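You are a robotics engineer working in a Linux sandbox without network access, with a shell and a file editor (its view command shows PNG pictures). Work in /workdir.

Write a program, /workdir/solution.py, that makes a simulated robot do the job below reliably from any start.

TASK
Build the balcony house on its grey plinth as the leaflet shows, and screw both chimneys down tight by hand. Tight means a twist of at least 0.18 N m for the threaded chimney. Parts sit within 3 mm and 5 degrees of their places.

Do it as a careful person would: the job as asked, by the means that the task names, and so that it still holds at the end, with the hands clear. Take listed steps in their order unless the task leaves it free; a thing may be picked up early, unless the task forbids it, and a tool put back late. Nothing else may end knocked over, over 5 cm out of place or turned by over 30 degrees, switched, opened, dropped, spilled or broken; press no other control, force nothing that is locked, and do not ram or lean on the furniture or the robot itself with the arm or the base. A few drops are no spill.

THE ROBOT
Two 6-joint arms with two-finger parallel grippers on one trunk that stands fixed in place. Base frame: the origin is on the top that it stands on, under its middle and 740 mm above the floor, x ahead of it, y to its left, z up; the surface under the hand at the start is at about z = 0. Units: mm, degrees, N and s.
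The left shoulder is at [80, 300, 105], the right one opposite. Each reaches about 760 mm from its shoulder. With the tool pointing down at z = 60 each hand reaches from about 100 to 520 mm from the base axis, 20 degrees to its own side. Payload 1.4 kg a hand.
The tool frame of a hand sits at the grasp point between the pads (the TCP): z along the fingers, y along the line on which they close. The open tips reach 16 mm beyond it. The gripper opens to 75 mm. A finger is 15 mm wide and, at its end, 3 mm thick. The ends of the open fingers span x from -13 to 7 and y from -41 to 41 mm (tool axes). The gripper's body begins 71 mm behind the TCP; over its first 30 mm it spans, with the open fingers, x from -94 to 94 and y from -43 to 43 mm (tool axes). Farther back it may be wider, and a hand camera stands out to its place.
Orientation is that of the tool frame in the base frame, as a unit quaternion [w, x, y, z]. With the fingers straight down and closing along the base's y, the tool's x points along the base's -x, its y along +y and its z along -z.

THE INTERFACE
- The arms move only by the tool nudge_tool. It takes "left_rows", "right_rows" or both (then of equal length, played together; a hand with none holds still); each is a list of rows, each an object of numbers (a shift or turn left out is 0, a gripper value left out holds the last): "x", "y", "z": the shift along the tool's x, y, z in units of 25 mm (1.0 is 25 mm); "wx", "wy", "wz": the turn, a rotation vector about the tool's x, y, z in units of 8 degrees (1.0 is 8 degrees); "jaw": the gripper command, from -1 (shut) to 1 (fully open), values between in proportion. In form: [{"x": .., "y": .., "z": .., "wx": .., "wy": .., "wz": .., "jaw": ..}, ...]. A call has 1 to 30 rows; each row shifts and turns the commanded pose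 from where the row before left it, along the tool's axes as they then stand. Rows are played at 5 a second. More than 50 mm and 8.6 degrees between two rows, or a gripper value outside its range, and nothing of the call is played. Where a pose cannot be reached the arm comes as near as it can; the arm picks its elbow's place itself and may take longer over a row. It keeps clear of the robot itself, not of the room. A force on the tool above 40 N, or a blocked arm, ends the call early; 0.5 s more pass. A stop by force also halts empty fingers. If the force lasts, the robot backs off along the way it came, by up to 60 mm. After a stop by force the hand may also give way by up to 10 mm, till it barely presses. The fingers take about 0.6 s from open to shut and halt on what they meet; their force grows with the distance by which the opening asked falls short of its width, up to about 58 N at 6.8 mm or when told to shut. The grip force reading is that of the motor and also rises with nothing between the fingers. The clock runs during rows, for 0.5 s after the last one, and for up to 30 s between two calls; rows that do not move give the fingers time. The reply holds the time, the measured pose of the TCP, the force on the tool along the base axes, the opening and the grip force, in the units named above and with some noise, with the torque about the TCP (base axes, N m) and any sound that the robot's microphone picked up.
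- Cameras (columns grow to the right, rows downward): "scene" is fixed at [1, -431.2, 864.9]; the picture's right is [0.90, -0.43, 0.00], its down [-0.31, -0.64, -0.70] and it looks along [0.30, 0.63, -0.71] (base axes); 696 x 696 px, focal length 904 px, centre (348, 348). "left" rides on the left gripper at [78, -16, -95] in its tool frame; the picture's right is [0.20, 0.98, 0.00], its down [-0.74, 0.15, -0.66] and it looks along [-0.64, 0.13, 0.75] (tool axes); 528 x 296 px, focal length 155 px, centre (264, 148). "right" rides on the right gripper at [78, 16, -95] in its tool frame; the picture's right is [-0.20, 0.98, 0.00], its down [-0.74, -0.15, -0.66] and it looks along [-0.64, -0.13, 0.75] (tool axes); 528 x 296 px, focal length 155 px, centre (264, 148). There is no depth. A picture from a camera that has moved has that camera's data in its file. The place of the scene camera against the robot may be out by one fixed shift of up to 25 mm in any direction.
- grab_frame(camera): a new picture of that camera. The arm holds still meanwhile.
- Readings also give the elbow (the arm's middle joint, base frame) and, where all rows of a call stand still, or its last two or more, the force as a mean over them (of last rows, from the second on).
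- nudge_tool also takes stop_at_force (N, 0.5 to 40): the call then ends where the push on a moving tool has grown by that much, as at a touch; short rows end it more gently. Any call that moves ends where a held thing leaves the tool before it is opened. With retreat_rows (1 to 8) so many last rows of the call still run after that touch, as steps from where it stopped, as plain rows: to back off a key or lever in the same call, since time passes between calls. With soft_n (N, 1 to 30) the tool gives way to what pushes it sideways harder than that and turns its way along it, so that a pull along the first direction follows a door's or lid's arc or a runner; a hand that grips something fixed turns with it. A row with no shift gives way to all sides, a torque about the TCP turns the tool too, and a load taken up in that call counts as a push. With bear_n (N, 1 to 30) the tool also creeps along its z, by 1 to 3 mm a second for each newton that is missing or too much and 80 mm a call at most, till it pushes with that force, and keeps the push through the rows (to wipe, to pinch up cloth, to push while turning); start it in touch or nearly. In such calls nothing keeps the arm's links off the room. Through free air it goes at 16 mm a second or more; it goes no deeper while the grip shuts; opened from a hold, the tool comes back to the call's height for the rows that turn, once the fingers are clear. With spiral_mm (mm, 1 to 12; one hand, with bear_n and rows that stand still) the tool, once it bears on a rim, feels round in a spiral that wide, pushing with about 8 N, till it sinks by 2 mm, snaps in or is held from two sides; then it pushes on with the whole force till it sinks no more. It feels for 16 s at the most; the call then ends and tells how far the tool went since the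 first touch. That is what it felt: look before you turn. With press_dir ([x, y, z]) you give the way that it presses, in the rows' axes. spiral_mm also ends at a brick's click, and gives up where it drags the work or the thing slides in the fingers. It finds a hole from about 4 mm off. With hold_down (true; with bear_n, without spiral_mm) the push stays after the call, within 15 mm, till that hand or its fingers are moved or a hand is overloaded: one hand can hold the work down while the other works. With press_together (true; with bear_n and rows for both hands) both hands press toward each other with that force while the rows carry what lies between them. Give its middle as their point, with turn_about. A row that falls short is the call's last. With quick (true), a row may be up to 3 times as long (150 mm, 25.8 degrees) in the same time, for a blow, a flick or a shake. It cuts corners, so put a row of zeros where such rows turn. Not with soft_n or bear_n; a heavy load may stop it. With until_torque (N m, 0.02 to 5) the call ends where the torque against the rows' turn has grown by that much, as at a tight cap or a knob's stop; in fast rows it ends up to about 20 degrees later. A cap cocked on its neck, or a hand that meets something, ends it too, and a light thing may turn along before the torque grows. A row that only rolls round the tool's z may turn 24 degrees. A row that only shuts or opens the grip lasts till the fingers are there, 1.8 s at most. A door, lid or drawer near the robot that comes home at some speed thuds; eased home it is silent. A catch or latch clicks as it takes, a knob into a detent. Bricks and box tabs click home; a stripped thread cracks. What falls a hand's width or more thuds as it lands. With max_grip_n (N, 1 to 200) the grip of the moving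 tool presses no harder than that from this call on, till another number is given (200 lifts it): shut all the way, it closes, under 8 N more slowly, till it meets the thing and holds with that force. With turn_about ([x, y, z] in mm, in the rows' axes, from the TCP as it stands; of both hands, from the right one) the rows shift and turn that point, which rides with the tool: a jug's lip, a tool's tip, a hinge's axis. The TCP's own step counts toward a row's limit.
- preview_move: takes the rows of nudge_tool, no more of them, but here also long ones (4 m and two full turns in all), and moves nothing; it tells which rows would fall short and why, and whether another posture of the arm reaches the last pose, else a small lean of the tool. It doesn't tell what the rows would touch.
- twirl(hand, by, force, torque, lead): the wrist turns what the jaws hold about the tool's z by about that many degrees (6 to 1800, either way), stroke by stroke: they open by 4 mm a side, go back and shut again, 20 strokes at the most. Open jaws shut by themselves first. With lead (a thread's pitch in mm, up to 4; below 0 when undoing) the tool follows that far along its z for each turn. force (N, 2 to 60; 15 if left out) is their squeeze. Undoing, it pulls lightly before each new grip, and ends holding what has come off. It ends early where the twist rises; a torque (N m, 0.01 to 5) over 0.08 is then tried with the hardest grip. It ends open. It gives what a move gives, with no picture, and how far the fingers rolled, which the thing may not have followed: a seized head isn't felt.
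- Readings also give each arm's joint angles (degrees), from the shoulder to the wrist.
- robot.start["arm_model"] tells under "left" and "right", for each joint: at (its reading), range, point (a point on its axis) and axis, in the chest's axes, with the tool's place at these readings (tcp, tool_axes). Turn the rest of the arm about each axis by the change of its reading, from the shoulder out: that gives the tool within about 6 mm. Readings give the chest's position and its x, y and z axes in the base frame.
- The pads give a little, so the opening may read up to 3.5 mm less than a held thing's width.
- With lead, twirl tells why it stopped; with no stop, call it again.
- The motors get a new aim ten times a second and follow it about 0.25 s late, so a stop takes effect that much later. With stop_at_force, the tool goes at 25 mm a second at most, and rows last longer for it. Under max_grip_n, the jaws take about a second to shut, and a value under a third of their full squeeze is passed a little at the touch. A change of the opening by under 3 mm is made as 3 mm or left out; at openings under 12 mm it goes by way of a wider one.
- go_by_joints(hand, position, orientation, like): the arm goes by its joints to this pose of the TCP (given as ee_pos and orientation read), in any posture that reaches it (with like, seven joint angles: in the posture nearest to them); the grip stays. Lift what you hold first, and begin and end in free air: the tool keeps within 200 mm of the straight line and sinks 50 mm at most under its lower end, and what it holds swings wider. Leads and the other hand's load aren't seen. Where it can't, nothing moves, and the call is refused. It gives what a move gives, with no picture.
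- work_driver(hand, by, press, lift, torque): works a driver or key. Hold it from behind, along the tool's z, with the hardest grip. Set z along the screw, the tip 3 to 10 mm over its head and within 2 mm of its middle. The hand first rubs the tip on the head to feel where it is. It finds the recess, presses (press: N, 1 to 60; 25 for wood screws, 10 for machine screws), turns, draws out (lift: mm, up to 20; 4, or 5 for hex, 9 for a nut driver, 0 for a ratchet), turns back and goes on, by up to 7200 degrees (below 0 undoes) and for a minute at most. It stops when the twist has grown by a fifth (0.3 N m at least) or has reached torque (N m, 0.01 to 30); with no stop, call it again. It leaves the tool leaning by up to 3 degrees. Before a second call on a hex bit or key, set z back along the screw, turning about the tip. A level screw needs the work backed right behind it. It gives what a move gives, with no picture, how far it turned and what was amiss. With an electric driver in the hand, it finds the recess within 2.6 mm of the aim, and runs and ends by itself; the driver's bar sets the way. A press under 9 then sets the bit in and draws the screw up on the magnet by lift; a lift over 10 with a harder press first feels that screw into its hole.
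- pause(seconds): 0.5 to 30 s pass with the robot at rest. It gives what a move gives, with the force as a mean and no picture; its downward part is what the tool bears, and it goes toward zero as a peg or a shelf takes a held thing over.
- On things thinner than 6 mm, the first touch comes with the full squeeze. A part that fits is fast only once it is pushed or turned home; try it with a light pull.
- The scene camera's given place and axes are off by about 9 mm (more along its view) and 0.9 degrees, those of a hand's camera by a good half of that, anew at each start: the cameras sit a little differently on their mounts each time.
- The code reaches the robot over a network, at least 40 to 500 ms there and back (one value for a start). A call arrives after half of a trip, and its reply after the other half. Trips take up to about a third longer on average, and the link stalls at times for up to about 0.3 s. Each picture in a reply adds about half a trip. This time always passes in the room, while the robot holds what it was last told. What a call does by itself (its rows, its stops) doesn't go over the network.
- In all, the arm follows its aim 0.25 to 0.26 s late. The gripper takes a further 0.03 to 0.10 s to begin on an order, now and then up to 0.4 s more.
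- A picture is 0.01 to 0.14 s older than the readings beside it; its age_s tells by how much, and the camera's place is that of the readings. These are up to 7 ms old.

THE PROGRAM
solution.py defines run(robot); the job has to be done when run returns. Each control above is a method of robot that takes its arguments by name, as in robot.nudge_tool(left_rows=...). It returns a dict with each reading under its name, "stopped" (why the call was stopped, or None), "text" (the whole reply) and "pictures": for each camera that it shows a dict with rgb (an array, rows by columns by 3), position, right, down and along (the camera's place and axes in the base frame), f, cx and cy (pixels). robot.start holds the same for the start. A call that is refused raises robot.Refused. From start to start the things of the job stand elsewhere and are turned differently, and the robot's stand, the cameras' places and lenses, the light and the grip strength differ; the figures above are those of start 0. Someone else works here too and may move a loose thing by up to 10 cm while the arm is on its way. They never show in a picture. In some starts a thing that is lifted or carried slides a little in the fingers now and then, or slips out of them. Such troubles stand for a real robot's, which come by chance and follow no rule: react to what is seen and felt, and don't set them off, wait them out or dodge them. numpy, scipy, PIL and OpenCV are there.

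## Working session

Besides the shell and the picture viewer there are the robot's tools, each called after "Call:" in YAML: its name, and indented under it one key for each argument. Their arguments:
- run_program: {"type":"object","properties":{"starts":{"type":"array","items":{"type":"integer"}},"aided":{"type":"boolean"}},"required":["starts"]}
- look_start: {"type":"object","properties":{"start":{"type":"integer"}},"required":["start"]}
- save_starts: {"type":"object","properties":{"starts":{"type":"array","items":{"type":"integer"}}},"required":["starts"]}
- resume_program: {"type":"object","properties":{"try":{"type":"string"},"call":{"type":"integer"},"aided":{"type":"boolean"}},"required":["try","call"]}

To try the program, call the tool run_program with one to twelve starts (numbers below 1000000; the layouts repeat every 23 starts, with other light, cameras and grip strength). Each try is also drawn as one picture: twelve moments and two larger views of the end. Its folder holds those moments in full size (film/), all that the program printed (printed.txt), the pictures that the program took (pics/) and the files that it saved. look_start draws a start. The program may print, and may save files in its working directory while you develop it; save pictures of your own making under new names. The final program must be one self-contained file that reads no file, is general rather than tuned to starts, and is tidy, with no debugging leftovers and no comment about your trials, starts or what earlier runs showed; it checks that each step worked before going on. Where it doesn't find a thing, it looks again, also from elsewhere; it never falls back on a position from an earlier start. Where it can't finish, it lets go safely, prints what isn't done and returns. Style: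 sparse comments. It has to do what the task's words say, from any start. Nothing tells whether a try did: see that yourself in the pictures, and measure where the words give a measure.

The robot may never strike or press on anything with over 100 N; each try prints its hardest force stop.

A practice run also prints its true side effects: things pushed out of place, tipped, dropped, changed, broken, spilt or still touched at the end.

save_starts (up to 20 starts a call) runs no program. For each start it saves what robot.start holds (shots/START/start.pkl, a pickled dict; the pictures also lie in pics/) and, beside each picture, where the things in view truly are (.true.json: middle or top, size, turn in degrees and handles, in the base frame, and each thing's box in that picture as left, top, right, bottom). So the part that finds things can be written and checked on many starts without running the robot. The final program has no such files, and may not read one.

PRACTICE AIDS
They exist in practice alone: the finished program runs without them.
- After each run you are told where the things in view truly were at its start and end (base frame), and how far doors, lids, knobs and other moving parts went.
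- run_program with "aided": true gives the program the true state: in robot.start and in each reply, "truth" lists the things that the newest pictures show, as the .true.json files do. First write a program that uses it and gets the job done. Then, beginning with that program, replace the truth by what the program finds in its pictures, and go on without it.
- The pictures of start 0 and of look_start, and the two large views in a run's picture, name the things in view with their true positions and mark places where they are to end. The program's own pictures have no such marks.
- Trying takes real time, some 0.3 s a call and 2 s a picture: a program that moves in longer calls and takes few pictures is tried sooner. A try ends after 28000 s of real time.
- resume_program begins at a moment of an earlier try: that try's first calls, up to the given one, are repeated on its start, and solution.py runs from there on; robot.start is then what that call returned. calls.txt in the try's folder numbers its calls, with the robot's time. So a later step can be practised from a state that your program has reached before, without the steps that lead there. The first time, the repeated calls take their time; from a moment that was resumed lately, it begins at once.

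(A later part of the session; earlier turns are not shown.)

```bash
cd /workdir && cat src/see.py; cat dev.py build.py dry.py ed.py off.py
```

```text
from parts import *

# ---------------------------------------------------------------- pictures and model fitting

OPPONENT = np.array([[1 / 3, 1 / 3, 1 / 3], [1.0, -1.0, 0.0], [-0.45, -0.45, 0.9]], np.float32)
# Log colours against the table's: lightness and its spread, hue, saturation, its change with
# lightness, its spread, and the spread across the hue.
TONES = {NOTHING: (-0.1, 0.25, -55, 0.0, 0.0, 0.016, 0.02),
         WHITE: (0.3, 0.36, -56, 0.055, -0.08, 0.022, 0.02),
         STONE: (-0.2, 0.28, -53, 0.16, -0.06, 0.034, 0.02),
         BLUE: (-1.0, 0.55, 113, 0.42, -0.08, 0.17, 0.06),
         RED: (-0.8, 0.55, -29, 0.89, -0.22, 0.22, 0.045),
         BROWN: (-0.85, 0.3, -44, 0.6, -0.3, 0.1, 0.035),
         CLAY: (-0.4, 0.33, -40, 0.72, -0.22, 0.085, 0.03),
         GREEN: (-0.57, 0.5, -139, 0.27, -0.14, 0.085, 0.08),
         YELLOW: (-0.15, 0.45, -72, 0.55, -0.31, 0.11, 0.04),
         WOOD: (-0.27, 0.38, -57, 0.5, -0.12, 0.075, 0.028)}
SHADED = 0.3


def camera_pose(picture):
    u, _, v = np.linalg.svd(np.array([picture["right"], picture["down"], picture["along"]]).T)
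    T = shift(picture["position"])
    T[:3, :3] = u @ v
    return T


def lookup(image, uv, how=cv2.INTER_LINEAR):
    flat = (uv.reshape(-1, 2) - 0.5).clip(-9, 9999)
    grid = np.zeros((len(flat) // 128 * 128 + 128, 2), np.float32)
    grid[:len(flat)] = flat
    out = cv2.remap(image, grid.reshape(-1, 128, 2), None, how, borderMode=cv2.BORDER_REPLICATE)
    return out.reshape(len(grid), -1)[:len(flat)].reshape(uv.shape[:-1] + image.shape[2:])


def lattice(*ranges):
    return np.stack(np.meshgrid(*ranges, indexing="ij"), -1).astype(float)


def log_colour(rgb):
    return np.log(rgb + np.float32(8)) @ OPPONENT.T


class View:
    def __init__(self, picture, node, robot_bodies=(), grey=None):
        self.rgb, self.f = np.asarray(picture["rgb"]), picture["f"]
        self.centre = np.array([picture["cx"], picture["cy"]])
        self.size = np.array(self.rgb.shape[1::-1])
        self.node, self.robot_bodies, self.grey = node, list(robot_bodies), grey

    @property
    def eye(self):
        return self.node.world[:3, 3]

    @property
    @functools.lru_cache(3)
    def image(self):
        return cv2.GaussianBlur(cv2.transform(self.rgb.astype(np.float32), OPPONENT), (0, 0), 0.55)

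    @property
    @functools.lru_cache(2)
    def grain(self):
        """The edges' strength and direction, the angle doubled."""
        gx, gy = (cv2.Sobel(self.image, -1, *d, scale=1 / 8) for d in ((1, 0), (0, 1)))
        xx, yy, xy = (cv2.transform(a, np.ones((1, 3))) for a in (gx * gx, gy * gy, gx * gy))
        k = 1 / (xx + yy + (0.06 * (self.image[..., 0] + 30)) ** 2)
        return cv2.merge([(xx - yy) * k, 2 * xy * k])

    @property
    @functools.lru_cache(2)
    def paint_maps(self):
        return np.concatenate([(255 * self.paints(rows)).astype(np.uint8) for rows in
                               np.array_split(cv2.GaussianBlur(self.rgb, (0, 0), 0.7), 12)], 1)

    def paints(self, rgb):
        """How likely each paint is for these colours."""
        light, a, b = np.moveaxis(log_colour(rgb) - np.float32(self.grey), -1, 0).copy()
        odds = np.zeros((ROBOT + 1,) + light.shape, np.float32)
        for paint, (l0, dl, hue, s0, slope, ds, dh) in TONES.items():
            c, s = math.cos(math.radians(hue)), math.sin(math.radians(hue))
            miss = (((light - l0) / dl) ** 2 + ((c * a + s * b - s0 - slope * (light - l0)) / ds) ** 2
                    + ((c * b - s * a) / dh) ** 2)
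            odds[paint] = (dl * ds * dh) ** -0.7 / np.square(np.square(1 + miss / 5))
        odds /= odds.sum(0) + 0.5
        odds[PAPER], odds[DARK] = odds[WHITE], light < -0.5
        return odds

    def table_colours(self):
        uv = lattice(*(np.arange(3, n, 7) for n in self.size)).reshape(-1, 2)
        rays = self.rays(uv)
        p = self.eye - rays * self.eye[2] / np.minimum(rays[:, 2:], -1e-3)
        top = (abs(p[:, :2] - (290, 0)) < (240, 600)).all(1)
        return log_colour(lookup(self.rgb, uv[top][cast(self.eye, rays[top], self.robot_bodies)[3] < 0]))

    def project(self, P):
        c = apply(inv(self.node.world), P)
        return c[..., :2] / np.maximum(c[..., 2:], 1e-3) * self.f + self.centre

    def rays(self, uv):
        d = np.concatenate([(uv - self.centre) / self.f, np.ones(uv.shape[:-1] + (1,))], -1)
        return unit(d) @ self.node.world[:3, :3].T

    def within(self, uv, rim=3):
        return ((uv > rim) & (uv < self.size - rim)).all(-1)


def commonest_grey(colours):
    colours = colours[(norm(colours[:, 1:]) < 0.22) & (colours[:, 0] > 3.8)]
    some = colours[::len(colours) // 400 + 1] / (0.3, 0.02, 0.02)
    crowd = norm(some[:, None] - some) < 1
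    return some[crowd[crowd.sum(1).argmax()]].mean(0) * (0.3, 0.02, 0.02)


class Outline:
    """Points on the edges of a body that one view can see."""

    def __init__(self, view, body, others=(), gap=2.5):
        self.view, self.body = view, body
        shape, W = body.shape, body.world
        eye = apply(inv(W), view.eye)
        front1, front2 = (((eye - shape.a) * n).sum(1) > 0 for n in (shape.n1, shape.n2))
        edge = np.nonzero(np.where(shape.round, front1 != front2, front1 | front2))[0]
        a, b = shape.a[edge] - eye, shape.b[edge] - eye
        la, lb, length = norm(a), norm(b), norm(unit(a) - unit(b)) * view.f / gap
        count = np.ceil(length + 1e-6).astype(int)
        i = np.repeat(np.arange(len(edge)), count)
        s = (np.arange(len(i)) - (np.cumsum(count) - count)[i] + 0.5) / count[i]
        s = s * la[i] / (s * la[i] + (1 - s) * lb[i])
        self.points, self.along = shape.a[edge[i]] + (b - a)[i] * s[:, None], unit(b - a)[i]
        self.weight = (length / count)[i] * np.where(apply(W, self.points)[:, 2] < 1, SHADED, 1)
        self.inward = np.zeros(len(i))
        uv, n = self.pixels()
        shown = view.within(uv) & (length[i] > 0.08)
        self.keep(shown)
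        rays = view.rays(uv[shown] + n[shown] * np.array([0, -0.2, 0.2, -1.9, 1.9])[:, None, None])
        bodies = list(dict.fromkeys([body, *others, *view.robot_bodies])) if shown.any() else []
        depth, paint, normal, which = cast(view.eye, rays.reshape(-1, 3), bodies)
        depth, paint, which = (x.reshape(5, len(self.points)) for x in (depth, paint, which))
        normal = normal.reshape(rays.shape)

        def differ(j, k, limit):
            bent = ((normal[j] * normal[k]).sum(1) < limit) & (paint[j] != NOTHING)
            return (paint[j] != paint[k]) | bent

        reach = norm(self.points - eye)
        self.weight *= np.where(paint[1] != paint[2], 1.0, 0.5)
        self.weight *= np.where(differ(1, 3, -0.2) | differ(2, 4, -0.2), 0.3, 1.0)
        sharp = ~shape.round[edge[i][shown]]
        self.weight *= np.where((differ(1, 3, 0.5) | differ(2, 4, 0.5)) & sharp, 0.5, 1.0)
        main = (which == 0) & (paint == shape.paint[0])
        self.inward = 1.0 * main[2] - main[1]
        hidden = ((paint == ROBOT) & (which > 0) & (depth < reach + 3)).any(0)
        self.keep((depth[0] > reach - 0.2) & differ(1, 2, 0.85) & ~hidden)
        self.anchor = self.pixels()[0]

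    def keep(self, mask):
        for name in ("points", "along", "weight", "inward"):
            setattr(self, name, getattr(self, name)[mask])

    def pixels(self):
        uv, ahead = self.view.project(apply(self.body.world, [self.points, self.points + 0.05 * self.along]))
        return uv, unit(ahead - uv)[:, ::-1] * (-1, 1)

    def match(self, reach):
        """Finds the picture's edge across each point, within about reach pixels."""
        uv, n = self.pixels()
        s = np.arange(-math.ceil(2 * reach) - 3, math.ceil(2 * reach) + 4) * 0.5
        line = uv[:, None] + n[:, None] * s[:, None]
        side = 1.1 * (n[:, ::-1] * (1, -1))[:, None]
        taps = lookup(self.view.image, np.array([line - side, line, line + side]), cv2.INTER_CUBIC)
        mean = taps.mean(0)
        slope, skew = norm(mean[:, 2:] - mean[:, :-2]), norm(taps[2] - taps[0])[:, 2:-2] / 2.2
        left, mid, right = slope[:, :-2], slope[:, 1:-1], slope[:, 2:]
        force = (mid - skew - 1.0).clip(0) / (mean[:, 2:-2, 0].clip(0) + 30)
        force = force / (force + 0.045) * ((mid >= left) & (mid > right))
        best = (force * np.exp(-(s[2:-2] / reach) ** 2 * 0.7)).argmax(1)
        left, mid, right, self.force = (x[np.arange(len(uv)), best] for x in (left, mid, right, force))
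        offset = s[2:-2][best] + (0.25 * (right - left) / (2 * mid - left - right + 1e-6)).clip(-0.3, 0.3)
        self.normal, self.target = n, uv + n * offset[:, None]

    def residual(self):
        P, C = apply(self.body.world, self.points), self.view.node.world
        c = (P - C[:3, 3]) @ C[:3, :3]
        z = np.maximum(c[:, 2:], 1.0)
        x = c[:, :2] / z
        miss = ((x * self.view.f + self.view.centre - self.target) * self.normal).sum(1)
        pull = np.c_[self.normal, -(self.normal * x).sum(1)] * self.view.f / z @ C[:3, :3].T
        return miss, P, pull

    def support(self):
        miss = self.residual()[0]
        return (self.weight * (self.force / 0.45).clip(0, 1) * np.exp(-(miss / 0.8) ** 2)).sum()


def normal_equations(outlines, nodes, scale):
    H = np.diag(np.concatenate([node.spread for node in nodes]) ** -2.0)
    g = H @ twist(np.array([inv(node.prior) @ node.T for node in nodes])).ravel()
    for o in outlines:
        carriers = o.body.chain()
        moving = [k for k, node in enumerate(nodes) if (node in carriers) != (node in o.view.node.chain())]
        if not moving:
            continue
        miss, P, pull = o.residual()
        w = o.weight * o.force / (1 + (miss / scale) ** 2) ** 2 / (0.45 * scale + 0.2) ** 2
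        J = []
        for k in moving:
            W = nodes[k].world
            along = pull @ W[:3, :3] * (1 if nodes[k] in carriers else -1)
            J += [along, np.radians(np.cross((P - W[:3, 3]) @ W[:3, :3], along))]
        J, columns = np.hstack(J), (6 * np.array(moving)[:, None] + np.arange(6)).ravel()
        H[np.ix_(columns, columns)] += J.T @ (J * w[:, None])
        g[columns] += J.T @ (w * miss)
    return H, g


def align(views, bodies, nodes, others=(), reaches=(3.0, 2.0, 1.2), solve=np.linalg.solve):
    """Moves the nodes till the bodies' edges lie on those of the pictures."""
    others = [*bodies, *others]
    outlines = [Outline(v, b, others) for v in views for b in bodies]
    for reach in reaches:
        outlines = [o if abs(o.pixels()[0] - o.anchor).max() < 1.5 else Outline(o.view, o.body, others)
                    for o in outlines if len(o.points)]
        outlines = [o for o in outlines if len(o.points)]
        for o in outlines:
            o.match(reach)
        for scale in (1.1 * reach, 0.6 * reach):
            steps = untwist(-solve(*normal_equations(outlines, nodes, scale)).reshape(-1, 6))
            for node, step in zip(nodes, steps):
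                node.T = node.T @ step
    return outlines


def agreement(outlines, body=None, view=None):
    """The share of the expected edges that is seen, and their amount."""
    mine = [o for o in outlines if body in (None, o.body) and view in (None, o.view)]
    total = sum(o.weight.sum() for o in mine)
    return sum(o.support() for o in mine) / (total + 1.0), total


def colour_agreement(views, body, others):
    """The share of a body that shows its own paint, small patches counting for more."""
    seen, expected = np.zeros((2, ROBOT + 1))
    for view in views:
        uv = view.project(apply(body.world, body.shape.corners)).clip(0, view.size)
        low, high = uv.min(0), uv.max(0)
        uv = lattice(*np.linspace(low, high, 20).T).reshape(-1, 2)
        _, paint, _, which = cast(view.eye, view.rays(uv), [body, *others, *view.robot_bodies])
        uv, paint = uv[which == 0], paint[which == 0]
        area = np.prod(high - low) ** 0.75
        np.add.at(expected, paint, area)
        odds = view.paints(lookup(view.rgb, uv))[paint, np.arange(len(uv))]
        np.add.at(seen, paint, area * np.minimum(2 * odds, 1))
    weight = np.sqrt(expected)
    weight[STEEL] = 0
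    return (seen / (expected + 1e-9)) @ weight / (weight.sum() + 1e-9)


class Matcher:
    """Scores many poses at once against a picture's edges and the borders of one paint."""

    def __init__(self, view, paint=None):
        self.view, self.field, self.blurred = view, view.grain, {}
        if paint is not None:
            area = view.paint_maps[paint].astype(np.float32) / 255
            slopes = [cv2.Sobel(area, -1, *d, scale=0.4) for d in ((1, 0), (0, 1))]
            self.field = cv2.merge([view.grain, *slopes])

    def search(self, bodies, node, spread, others=(), blurs=(3.5, 2.4, 1.6, 1.0), count=2000):
        view = self.view
        outlines = [Outline(view, b, [*bodies, *others], gap=4) for b in bodies]
        P, n, w, inward = (np.concatenate(x) for x in zip(*[
            (apply(o.body.world, o.points), o.pixels()[1], o.weight, o.inward) for o in outlines]))
        if len(P) < 4:
            return 0.0
        some = np.argsort(-w * RANDOM.uniform(0.3, 1, len(w)))[:80 + 12 * len(bodies)]
        wanted = np.c_[n[:, 0] ** 2 - n[:, 1] ** 2, 2 * n.prod(1), n * inward[:, None]] * w[:, None]
        wanted = np.float32(wanted[some, :self.field.shape[2]] / (w[some].sum() + 1.5)).ravel()
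        local = np.float32(np.c_[apply(inv(node.world), P[some]), np.ones(len(some))].T)
        lens = np.c_[np.eye(3, 2) * view.f, np.r_[view.centre - 0.5, 1], np.zeros(3)]
        lens = lens @ inv(view.node.world) @ node.world
        x, spread = np.zeros((1, 6)), np.array(spread, float)
        for level, blur in enumerate(blurs):
            if blur not in self.blurred:
                self.blurred[blur] = cv2.GaussianBlur(self.field, (0, 0), blur)
            tries = count // 3 if level else count
            x = np.r_[x, x[np.arange(tries) % len(x)] + RANDOM.normal(size=(tries, 6)) * spread]
            c = (np.float32(lens @ untwist(x)).reshape(-1, 4) @ local).reshape(len(x), 3, -1)
            z = np.maximum(c[:, 2], 1)
            found = cv2.remap(self.blurred[blur], c[:, 0] / z, c[:, 1] / z, cv2.INTER_LINEAR)
            score = found.reshape(len(x), -1) @ wanted
            x, spread = x[np.argsort(-score)[:max(3, count // 80 >> level)]], spread * (0.5 if level else 0.3)
        node.T = node.T @ (inv(untwist(x[0])) if node in view.node.chain() else untwist(x[0]))
        return score.max()
import pickle, time, json, sys, io, traceback
cv2.setNumThreads(1)
np.set_printoptions(precision=2, suppress=True, linewidth=220, legacy='1.25')
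sys.path.insert(0, '/workdir')
from vw import overlay, mont
NAME={'house plinth':'plinth','ground storey':'ground storey','upper storey':'upper storey','balcony floor':'floor','tiled roof':'roof','handrail':'handrail','baluster':'baluster','threaded chimney':'chimney','house door':'door','balcony shutter':'shutter'}
class Proxy:
    def __init__(s, robot): s.r = robot; s.n = 0; s.start = robot.start; s.Refused = robot.Refused; s.clock = 0; s.truth = None
    def __getattr__(s, name):
        def call(**k):
            if os.path.exists('/workdir/STOP') or os.path.exists('STOP'): raise RuntimeError('stop file')
            out = getattr(s.r, name)(**k); s.n += 1; s.clock = out.get('clock', s.clock); s.truth = out.get('truth', s.truth)
            if out.get('stopped'): log('STOPPED', out['stopped'])
            for line in out.get('text', '').splitlines():
                if not line.startswith(('clock', 'left_', 'right_', 'chest', 'stopped', 'stops so far')) and 'joints allow' not in line and name != 'grab_frame': log('HEARD', line[:200])
            return out
        return call
PROXY = None
def log(*a, level=1):
    a = [round(float(x), 2) if isinstance(x, (float, np.floating)) else np.array(x, float) if isinstance(x, tuple) else x for x in a]
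    with open('log.txt', 'a') as f: print(f'[{PROXY.n} {PROXY.clock:.0f}s cpu{time.process_time():.0f}]' if level == 1 else '    ', *a, file=f)
def snap(tag, views, outlines=()):
    mont([overlay(v, outlines, size=(520, 400)) for v in views], 3, f's_{PROXY.n:04d}_{tag.replace(" ", "")}.jpg')
class Saver(pickle.Pickler):
    def persistent_id(s, o):
        if isinstance(o, Proxy): return 'PROXY'
        if isinstance(o, type) and globals().get(o.__name__) is o: return o.__name__
        if isinstance(o, Shape):
            for k, v in SHAPES.items():
                if v is o: return 'shape:' + k
class Loader(pickle.Unpickler):
    def persistent_load(s, k): return SHAPES[k[6:]] if k.startswith('shape:') else globals()[k]
def save(o, name):
    with open(name, 'wb') as f: Saver(f).dump(o)
def checkpoint(job):
    job.dev_shots = None; save(job, f'ck_{PROXY.n}.pkl')
def versus_truth(job):
    out = []
    for p in job.parts:
        c = [t for t in PROXY.truth or [] if NAME.get(t['name']) == p.name]
        if c:
            t = min(c, key=lambda t: norm(p.middle - t['centre'])); d = p.middle - t['centre']
            out.append(f"{p.name[:3]} {d[0]:.0f},{d[1]:.0f},{d[2]:.0f}" + (f"/{wrap(heading(p.world[:, 0]) - t['yaw'], 360 / SYMMETRY.get(p.name, 1)):.0f}" if p.name != 'baluster' else ''))
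    log('vs truth', ' | '.join(out))
def relative_truth(job, part, step):
    tr = PROXY.truth or []
    pl = [t for t in tr if t['name'] == 'house plinth']; c = [t for t in tr if NAME.get(t['name']) == part.name]
    if pl and c:
        t = min(c, key=lambda t: norm(part.middle - t['centre'])); P = shift(np.subtract(pl[0]['centre'], (0, 0, 106))) @ rz(pl[0]['yaw'])
        seat = apply(inv(job.plinth.world) @ job.seat(step), part.shape.middle)
        log('   TRUE rel', apply(inv(P), t['centre']) - seat, wrap(t['yaw'] - pl[0]['yaw']), 'tilt', t.get('tilt'), 'est', apply(inv(job.plinth.world), part.middle) - seat, rotvec((inv(job.plinth.world) @ part.world)[:3, :3]) if part.name not in SYMMETRY else '', 'plinth', pl[0]['centre'], pl[0]['yaw'])
MOVES = []
def record(arm, n): MOVES.append((PROXY.n, arm.hand, n, getattr(arm, 'wanted', arm.q), arm.q, arm.aim, arm.sag, arm.force, arm.held.name if arm.held else None))
def keep_views(job, views):
    if len([f for f in os.listdir('.') if f.startswith('views_')]) < 8: save((job, views, PROXY.truth), f'views_{PROXY.n}.pkl')
def final_truth(job):
    seen = {}
    for p in ((0, -30, 110), (0, -30, 50), (0, 28, 200)):
        job.tour(job.builder(), [apply(job.plinth.world, p)], 330)
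        for t in PROXY.truth or []: seen[t['name'], tuple(t['centre'])] = t
    job.scene()
    for t in PROXY.truth or []: seen[t['name'], tuple(t['centre'])] = t
    pl = [t for t in seen.values() if t['name'] == 'house plinth'][0]
    P = shift(np.subtract(pl['centre'], (0, 0, 106))) @ rz(pl['yaw'])
    log('FINAL', ' | '.join(f"{NAME[t['name']][:3]} {np.round(apply(inv(P), t['centre']), 1)} {wrap(t['yaw'] - pl['yaw']):.0f} t{t.get('tilt')}" for t in seen.values() if t['name'] in NAME))
def run(robot):
    global PROXY
    PROXY = Proxy(robot)
    try:
        if robot.start.get('clock', 1) > 0:
            f = open('/workdir/resume.txt').read().split(); PROXY.n = int(f[1])
            job = Loader(open(f'/workdir/runs/{f[0]}/ck_{f[1]}.pkl', 'rb')).load()
        else:
            job = Job(PROXY)
        job.build()
        if PROXY.truth and not job.undone(): final_truth(job)
        job.finish()
    except Exception: log(traceback.format_exc())
    pickle.dump(MOVES, open('moves.pkl', 'wb'))
import sys,re
def build(mods,extra='',dev=True):
    out=[]
    for m in mods:
        s=open(f'/workdir/src/{m}.py').read()
        s=re.sub(r'^from \w+ import \*\n+','',s,flags=re.M)
        if not dev: s=''.join(l for l in s.splitlines(True) if not l.rstrip().endswith('# DEV'))
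        out.append(s.rstrip()+'\n')
    head="import os\nos.environ['OPENBLAS_NUM_THREADS']='1'\n" if dev else ''
    open('/workdir/solution.py','w').write(head+'\n\n'.join(out)+extra)
ALL='kin solid parts see find arm plan watch job'.split()
if __name__=='__main__':
    a=sys.argv[1:]
    if a and a[0]=='final': build(ALL,dev=False)
    else: build(ALL[:ALL.index(a[0])+1],''.join('\n\n'+open(f).read() for f in a[1:]))
import os; os.environ['OPENBLAS_NUM_THREADS']='1'
import sys,pickle,json,time; sys.path.insert(0,'/workdir/src')
from plan import *
from lay import things
from data6 import NAME
np.set_printoptions(precision=1,suppress=True,linewidth=200)
class Fake:
    def __init__(s,st): s.start=pickle.load(open(f'/workdir/shots/{st}/start.pkl','rb'))
def populate(R,st):
    for t in things(st):
        n=NAME.get(t['name'])
        if not n: continue
        T=shift([*t['centre'][:2],0])@rz(t['yaw'])@rests(n,False)[0]
        if n=='baluster' and t['centre'][2]<12: T=shift([*t['centre'][:2],0])@rz(t['yaw'])@rests(n,True)[0]@shift([0,0,-20])
        R.parts.append(Part(n,T))
        if n=='door':
            R.parts+= [Part('door rack',shift([*t['centre'][:2],0])@rz(-90)),Part('peg rack',shift([t['centre'][0]-71,t['centre'][1],0])@rz(-90))]

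def draw(R,label=''):
    k=0.3; im=np.zeros((int(800*k),int(1650*k),3),np.uint8)+30
    px=lambda p:(int((800-p[1])*k*8),int((720-p[0])*k*8))
    for s in (300,-300): cv2.circle(im,px((60,s)),int(40*k*8),(70,70,70),1,16,3)
    for p in R.parts:
        P=np.array([px(q) for q in apply(p.world,p.shape.corners)]); cv2.polylines(im,[cv2.convexHull(P)],True,(255,255,255) if p.name!='plinth' else (255,255,0),1,16,3)
    return im
def go(R,arm,q,op=None):
    t=time.time(); p=R.route(arm,q,op); arm.q=q; arm.node.T=arm.model(q)[-1]; R.rows+=len(p); R.tt=max(R.tt,time.time()-t)
def move(R,leg,rise):
    a=leg.arm; o=R.arms[a is R.arms[0]]; p=leg.part
    if abs(o.q-R.rest_joints(o)).max()>5: go(R,o,R.rest_joints(o))
    go(R,a,a.joints(raised(p.world@leg.take,TABLE_RISE)),opening_for(leg.width))
    a.held=p; p.parent=a.node; p.T=inv(leg.grasp); a.width=leg.width
    go(R,a,a.joints(raised(leg.place@leg.twin@leg.grasp,rise if leg.final else TABLE_RISE)))
    a.held=None; p.parent=None; p.T=leg.place; a.width=opening_for(leg.width)
    lean=np.degrees(np.arccos(-(leg.place@leg.grasp)[2,2]))
    return f"{p.name[:3].upper() if leg.final else p.name[:3]}{a.hand[0]}{lean:.0f}{'F'*int(leg.width<9)}{'T%d'%R.dbg[2] if R.dbg[2] else ''}"+(f"[{R.dbg[0]}]" if R.dbg[0]>3 else '')
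if __name__=='__main__':
  ims=[]
  for st in eval(sys.argv[1]):
    R=Room(Fake(st)); populate(R,st); R.unknown_height=CLUTTER_HEIGHT; R.rows=0; R.tt=0; t=time.time(); out=[]
    pl=R.named('plinth')[0]; R.parts.append(Part('leaflet',shift([max([630]+[apply(p.world,p.shape.corners)[:,0].max()+105 for p in R.parts if abs(p.middle[1]-pl.middle[1])<230]),pl.middle[1],0])@rz(-90)))
    P=np.concatenate([apply(p.world,p.shape.corners) for p in R.loose()]); R.strip=np.array([[40,P[:,1].min()],[455,P[:,1].max()]])
    for a in R.arms: a.q=R.rest_joints(a)
    try:
        if not R.handy(pl,6):
            d=R.plan_drag(pl); R.reserved=[h for T in d.path for h in hulls('plinth',T)[:1]]+[capsule(np.eye(4),d.path[-1][:3,3],d.arm.foot,45)]
            while True:
                b=[p for p in R.loose() if p.name not in('door','shutter') and sweep_gaps(d.path[None,1:],p)[0]<8]
                if not b: break
                out.append(move(R,R.next_leg(b[0]),0))
            out.append(f"DRAG{apart(d.path[0],d.path[-1])[0]:.0f}/{apart(d.path[0],d.path[-1])[1]:.0f}"); pl.T=d.path[-1]; R.reserved=R.reserved[-2:]
        ims.append(draw(R))
        for s in STEPS:
            if not any(p.name==s.name for p in R.loose()): continue
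            goal=R.named(s.host)[0].world@shift(s.seat); p=min([p for p in R.loose() if p.name==s.name],key=lambda p:norm(p.middle-goal[:3,3]))
            for k in range(8):
                leg=R.next_leg(p,raised(goal,s.release),s.entry-s.release+18); out.append(move(R,leg,s.entry-s.release+18))
                if leg.final: p.parent=pl; p.T=inv(pl.world)@goal; break
    except Setback as e: out.append('!!!! '+str(e))
    print(st,f'{time.time()-t:.0f}s rows {R.rows} rt {R.tt:.1f} n{len(out)}',' '.join(out),flush=True)
  from vw import mont
  mont(ims,3,f'v/{sys.argv[2]}.png')
def sub(f,a,b,c=1):
    f=f if '/' in f or f.endswith('.py') else f'/workdir/src/{f}.py'
    s=open(f).read(); assert s.count(a)>=1,(f,a); open(f,'w').write(s.replace(a,b,c))
def swap(f,start,end,new):
    f=f if '/' in f or f.endswith('.py') else f'/workdir/src/{f}.py'
    s=open(f).read(); i=s.index(start); j=s.index(end,i+len(start)) if end else len(s); open(f,'w').write(s[:i]+new+s[j:])
"""offline access to saved state: exec the dev build"""
import os,sys; os.environ['OPENBLAS_NUM_THREADS']='1'
import re
_src=''
for _m in 'kin solid parts see find arm plan watch job'.split():
    if os.path.exists(f'/workdir/src/{_m}.py'): exec(compile(re.sub(r'^from \w+ import \*$','',open(f'/workdir/src/{_m}.py').read(),flags=re.M),f'/workdir/src/{_m}.py','exec'))
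exec(open('/workdir/dev.py').read())
def log(*a,level=1): print(*a)
def load(f): return Loader(open(f,'rb')).load()
def drawn(v,parts):
    im=v.rgb.copy(); rb=v.robot_bodies
    for b in list(parts)+rb:
        v.robot_bodies=rb if b in parts else []
        for uv in Outline(v,b,parts).pixels()[0].astype(int): im[uv[1],uv[0]]=(0,255,0) if b in parts else (255,0,255)
    v.robot_bodies=rb; return im
```

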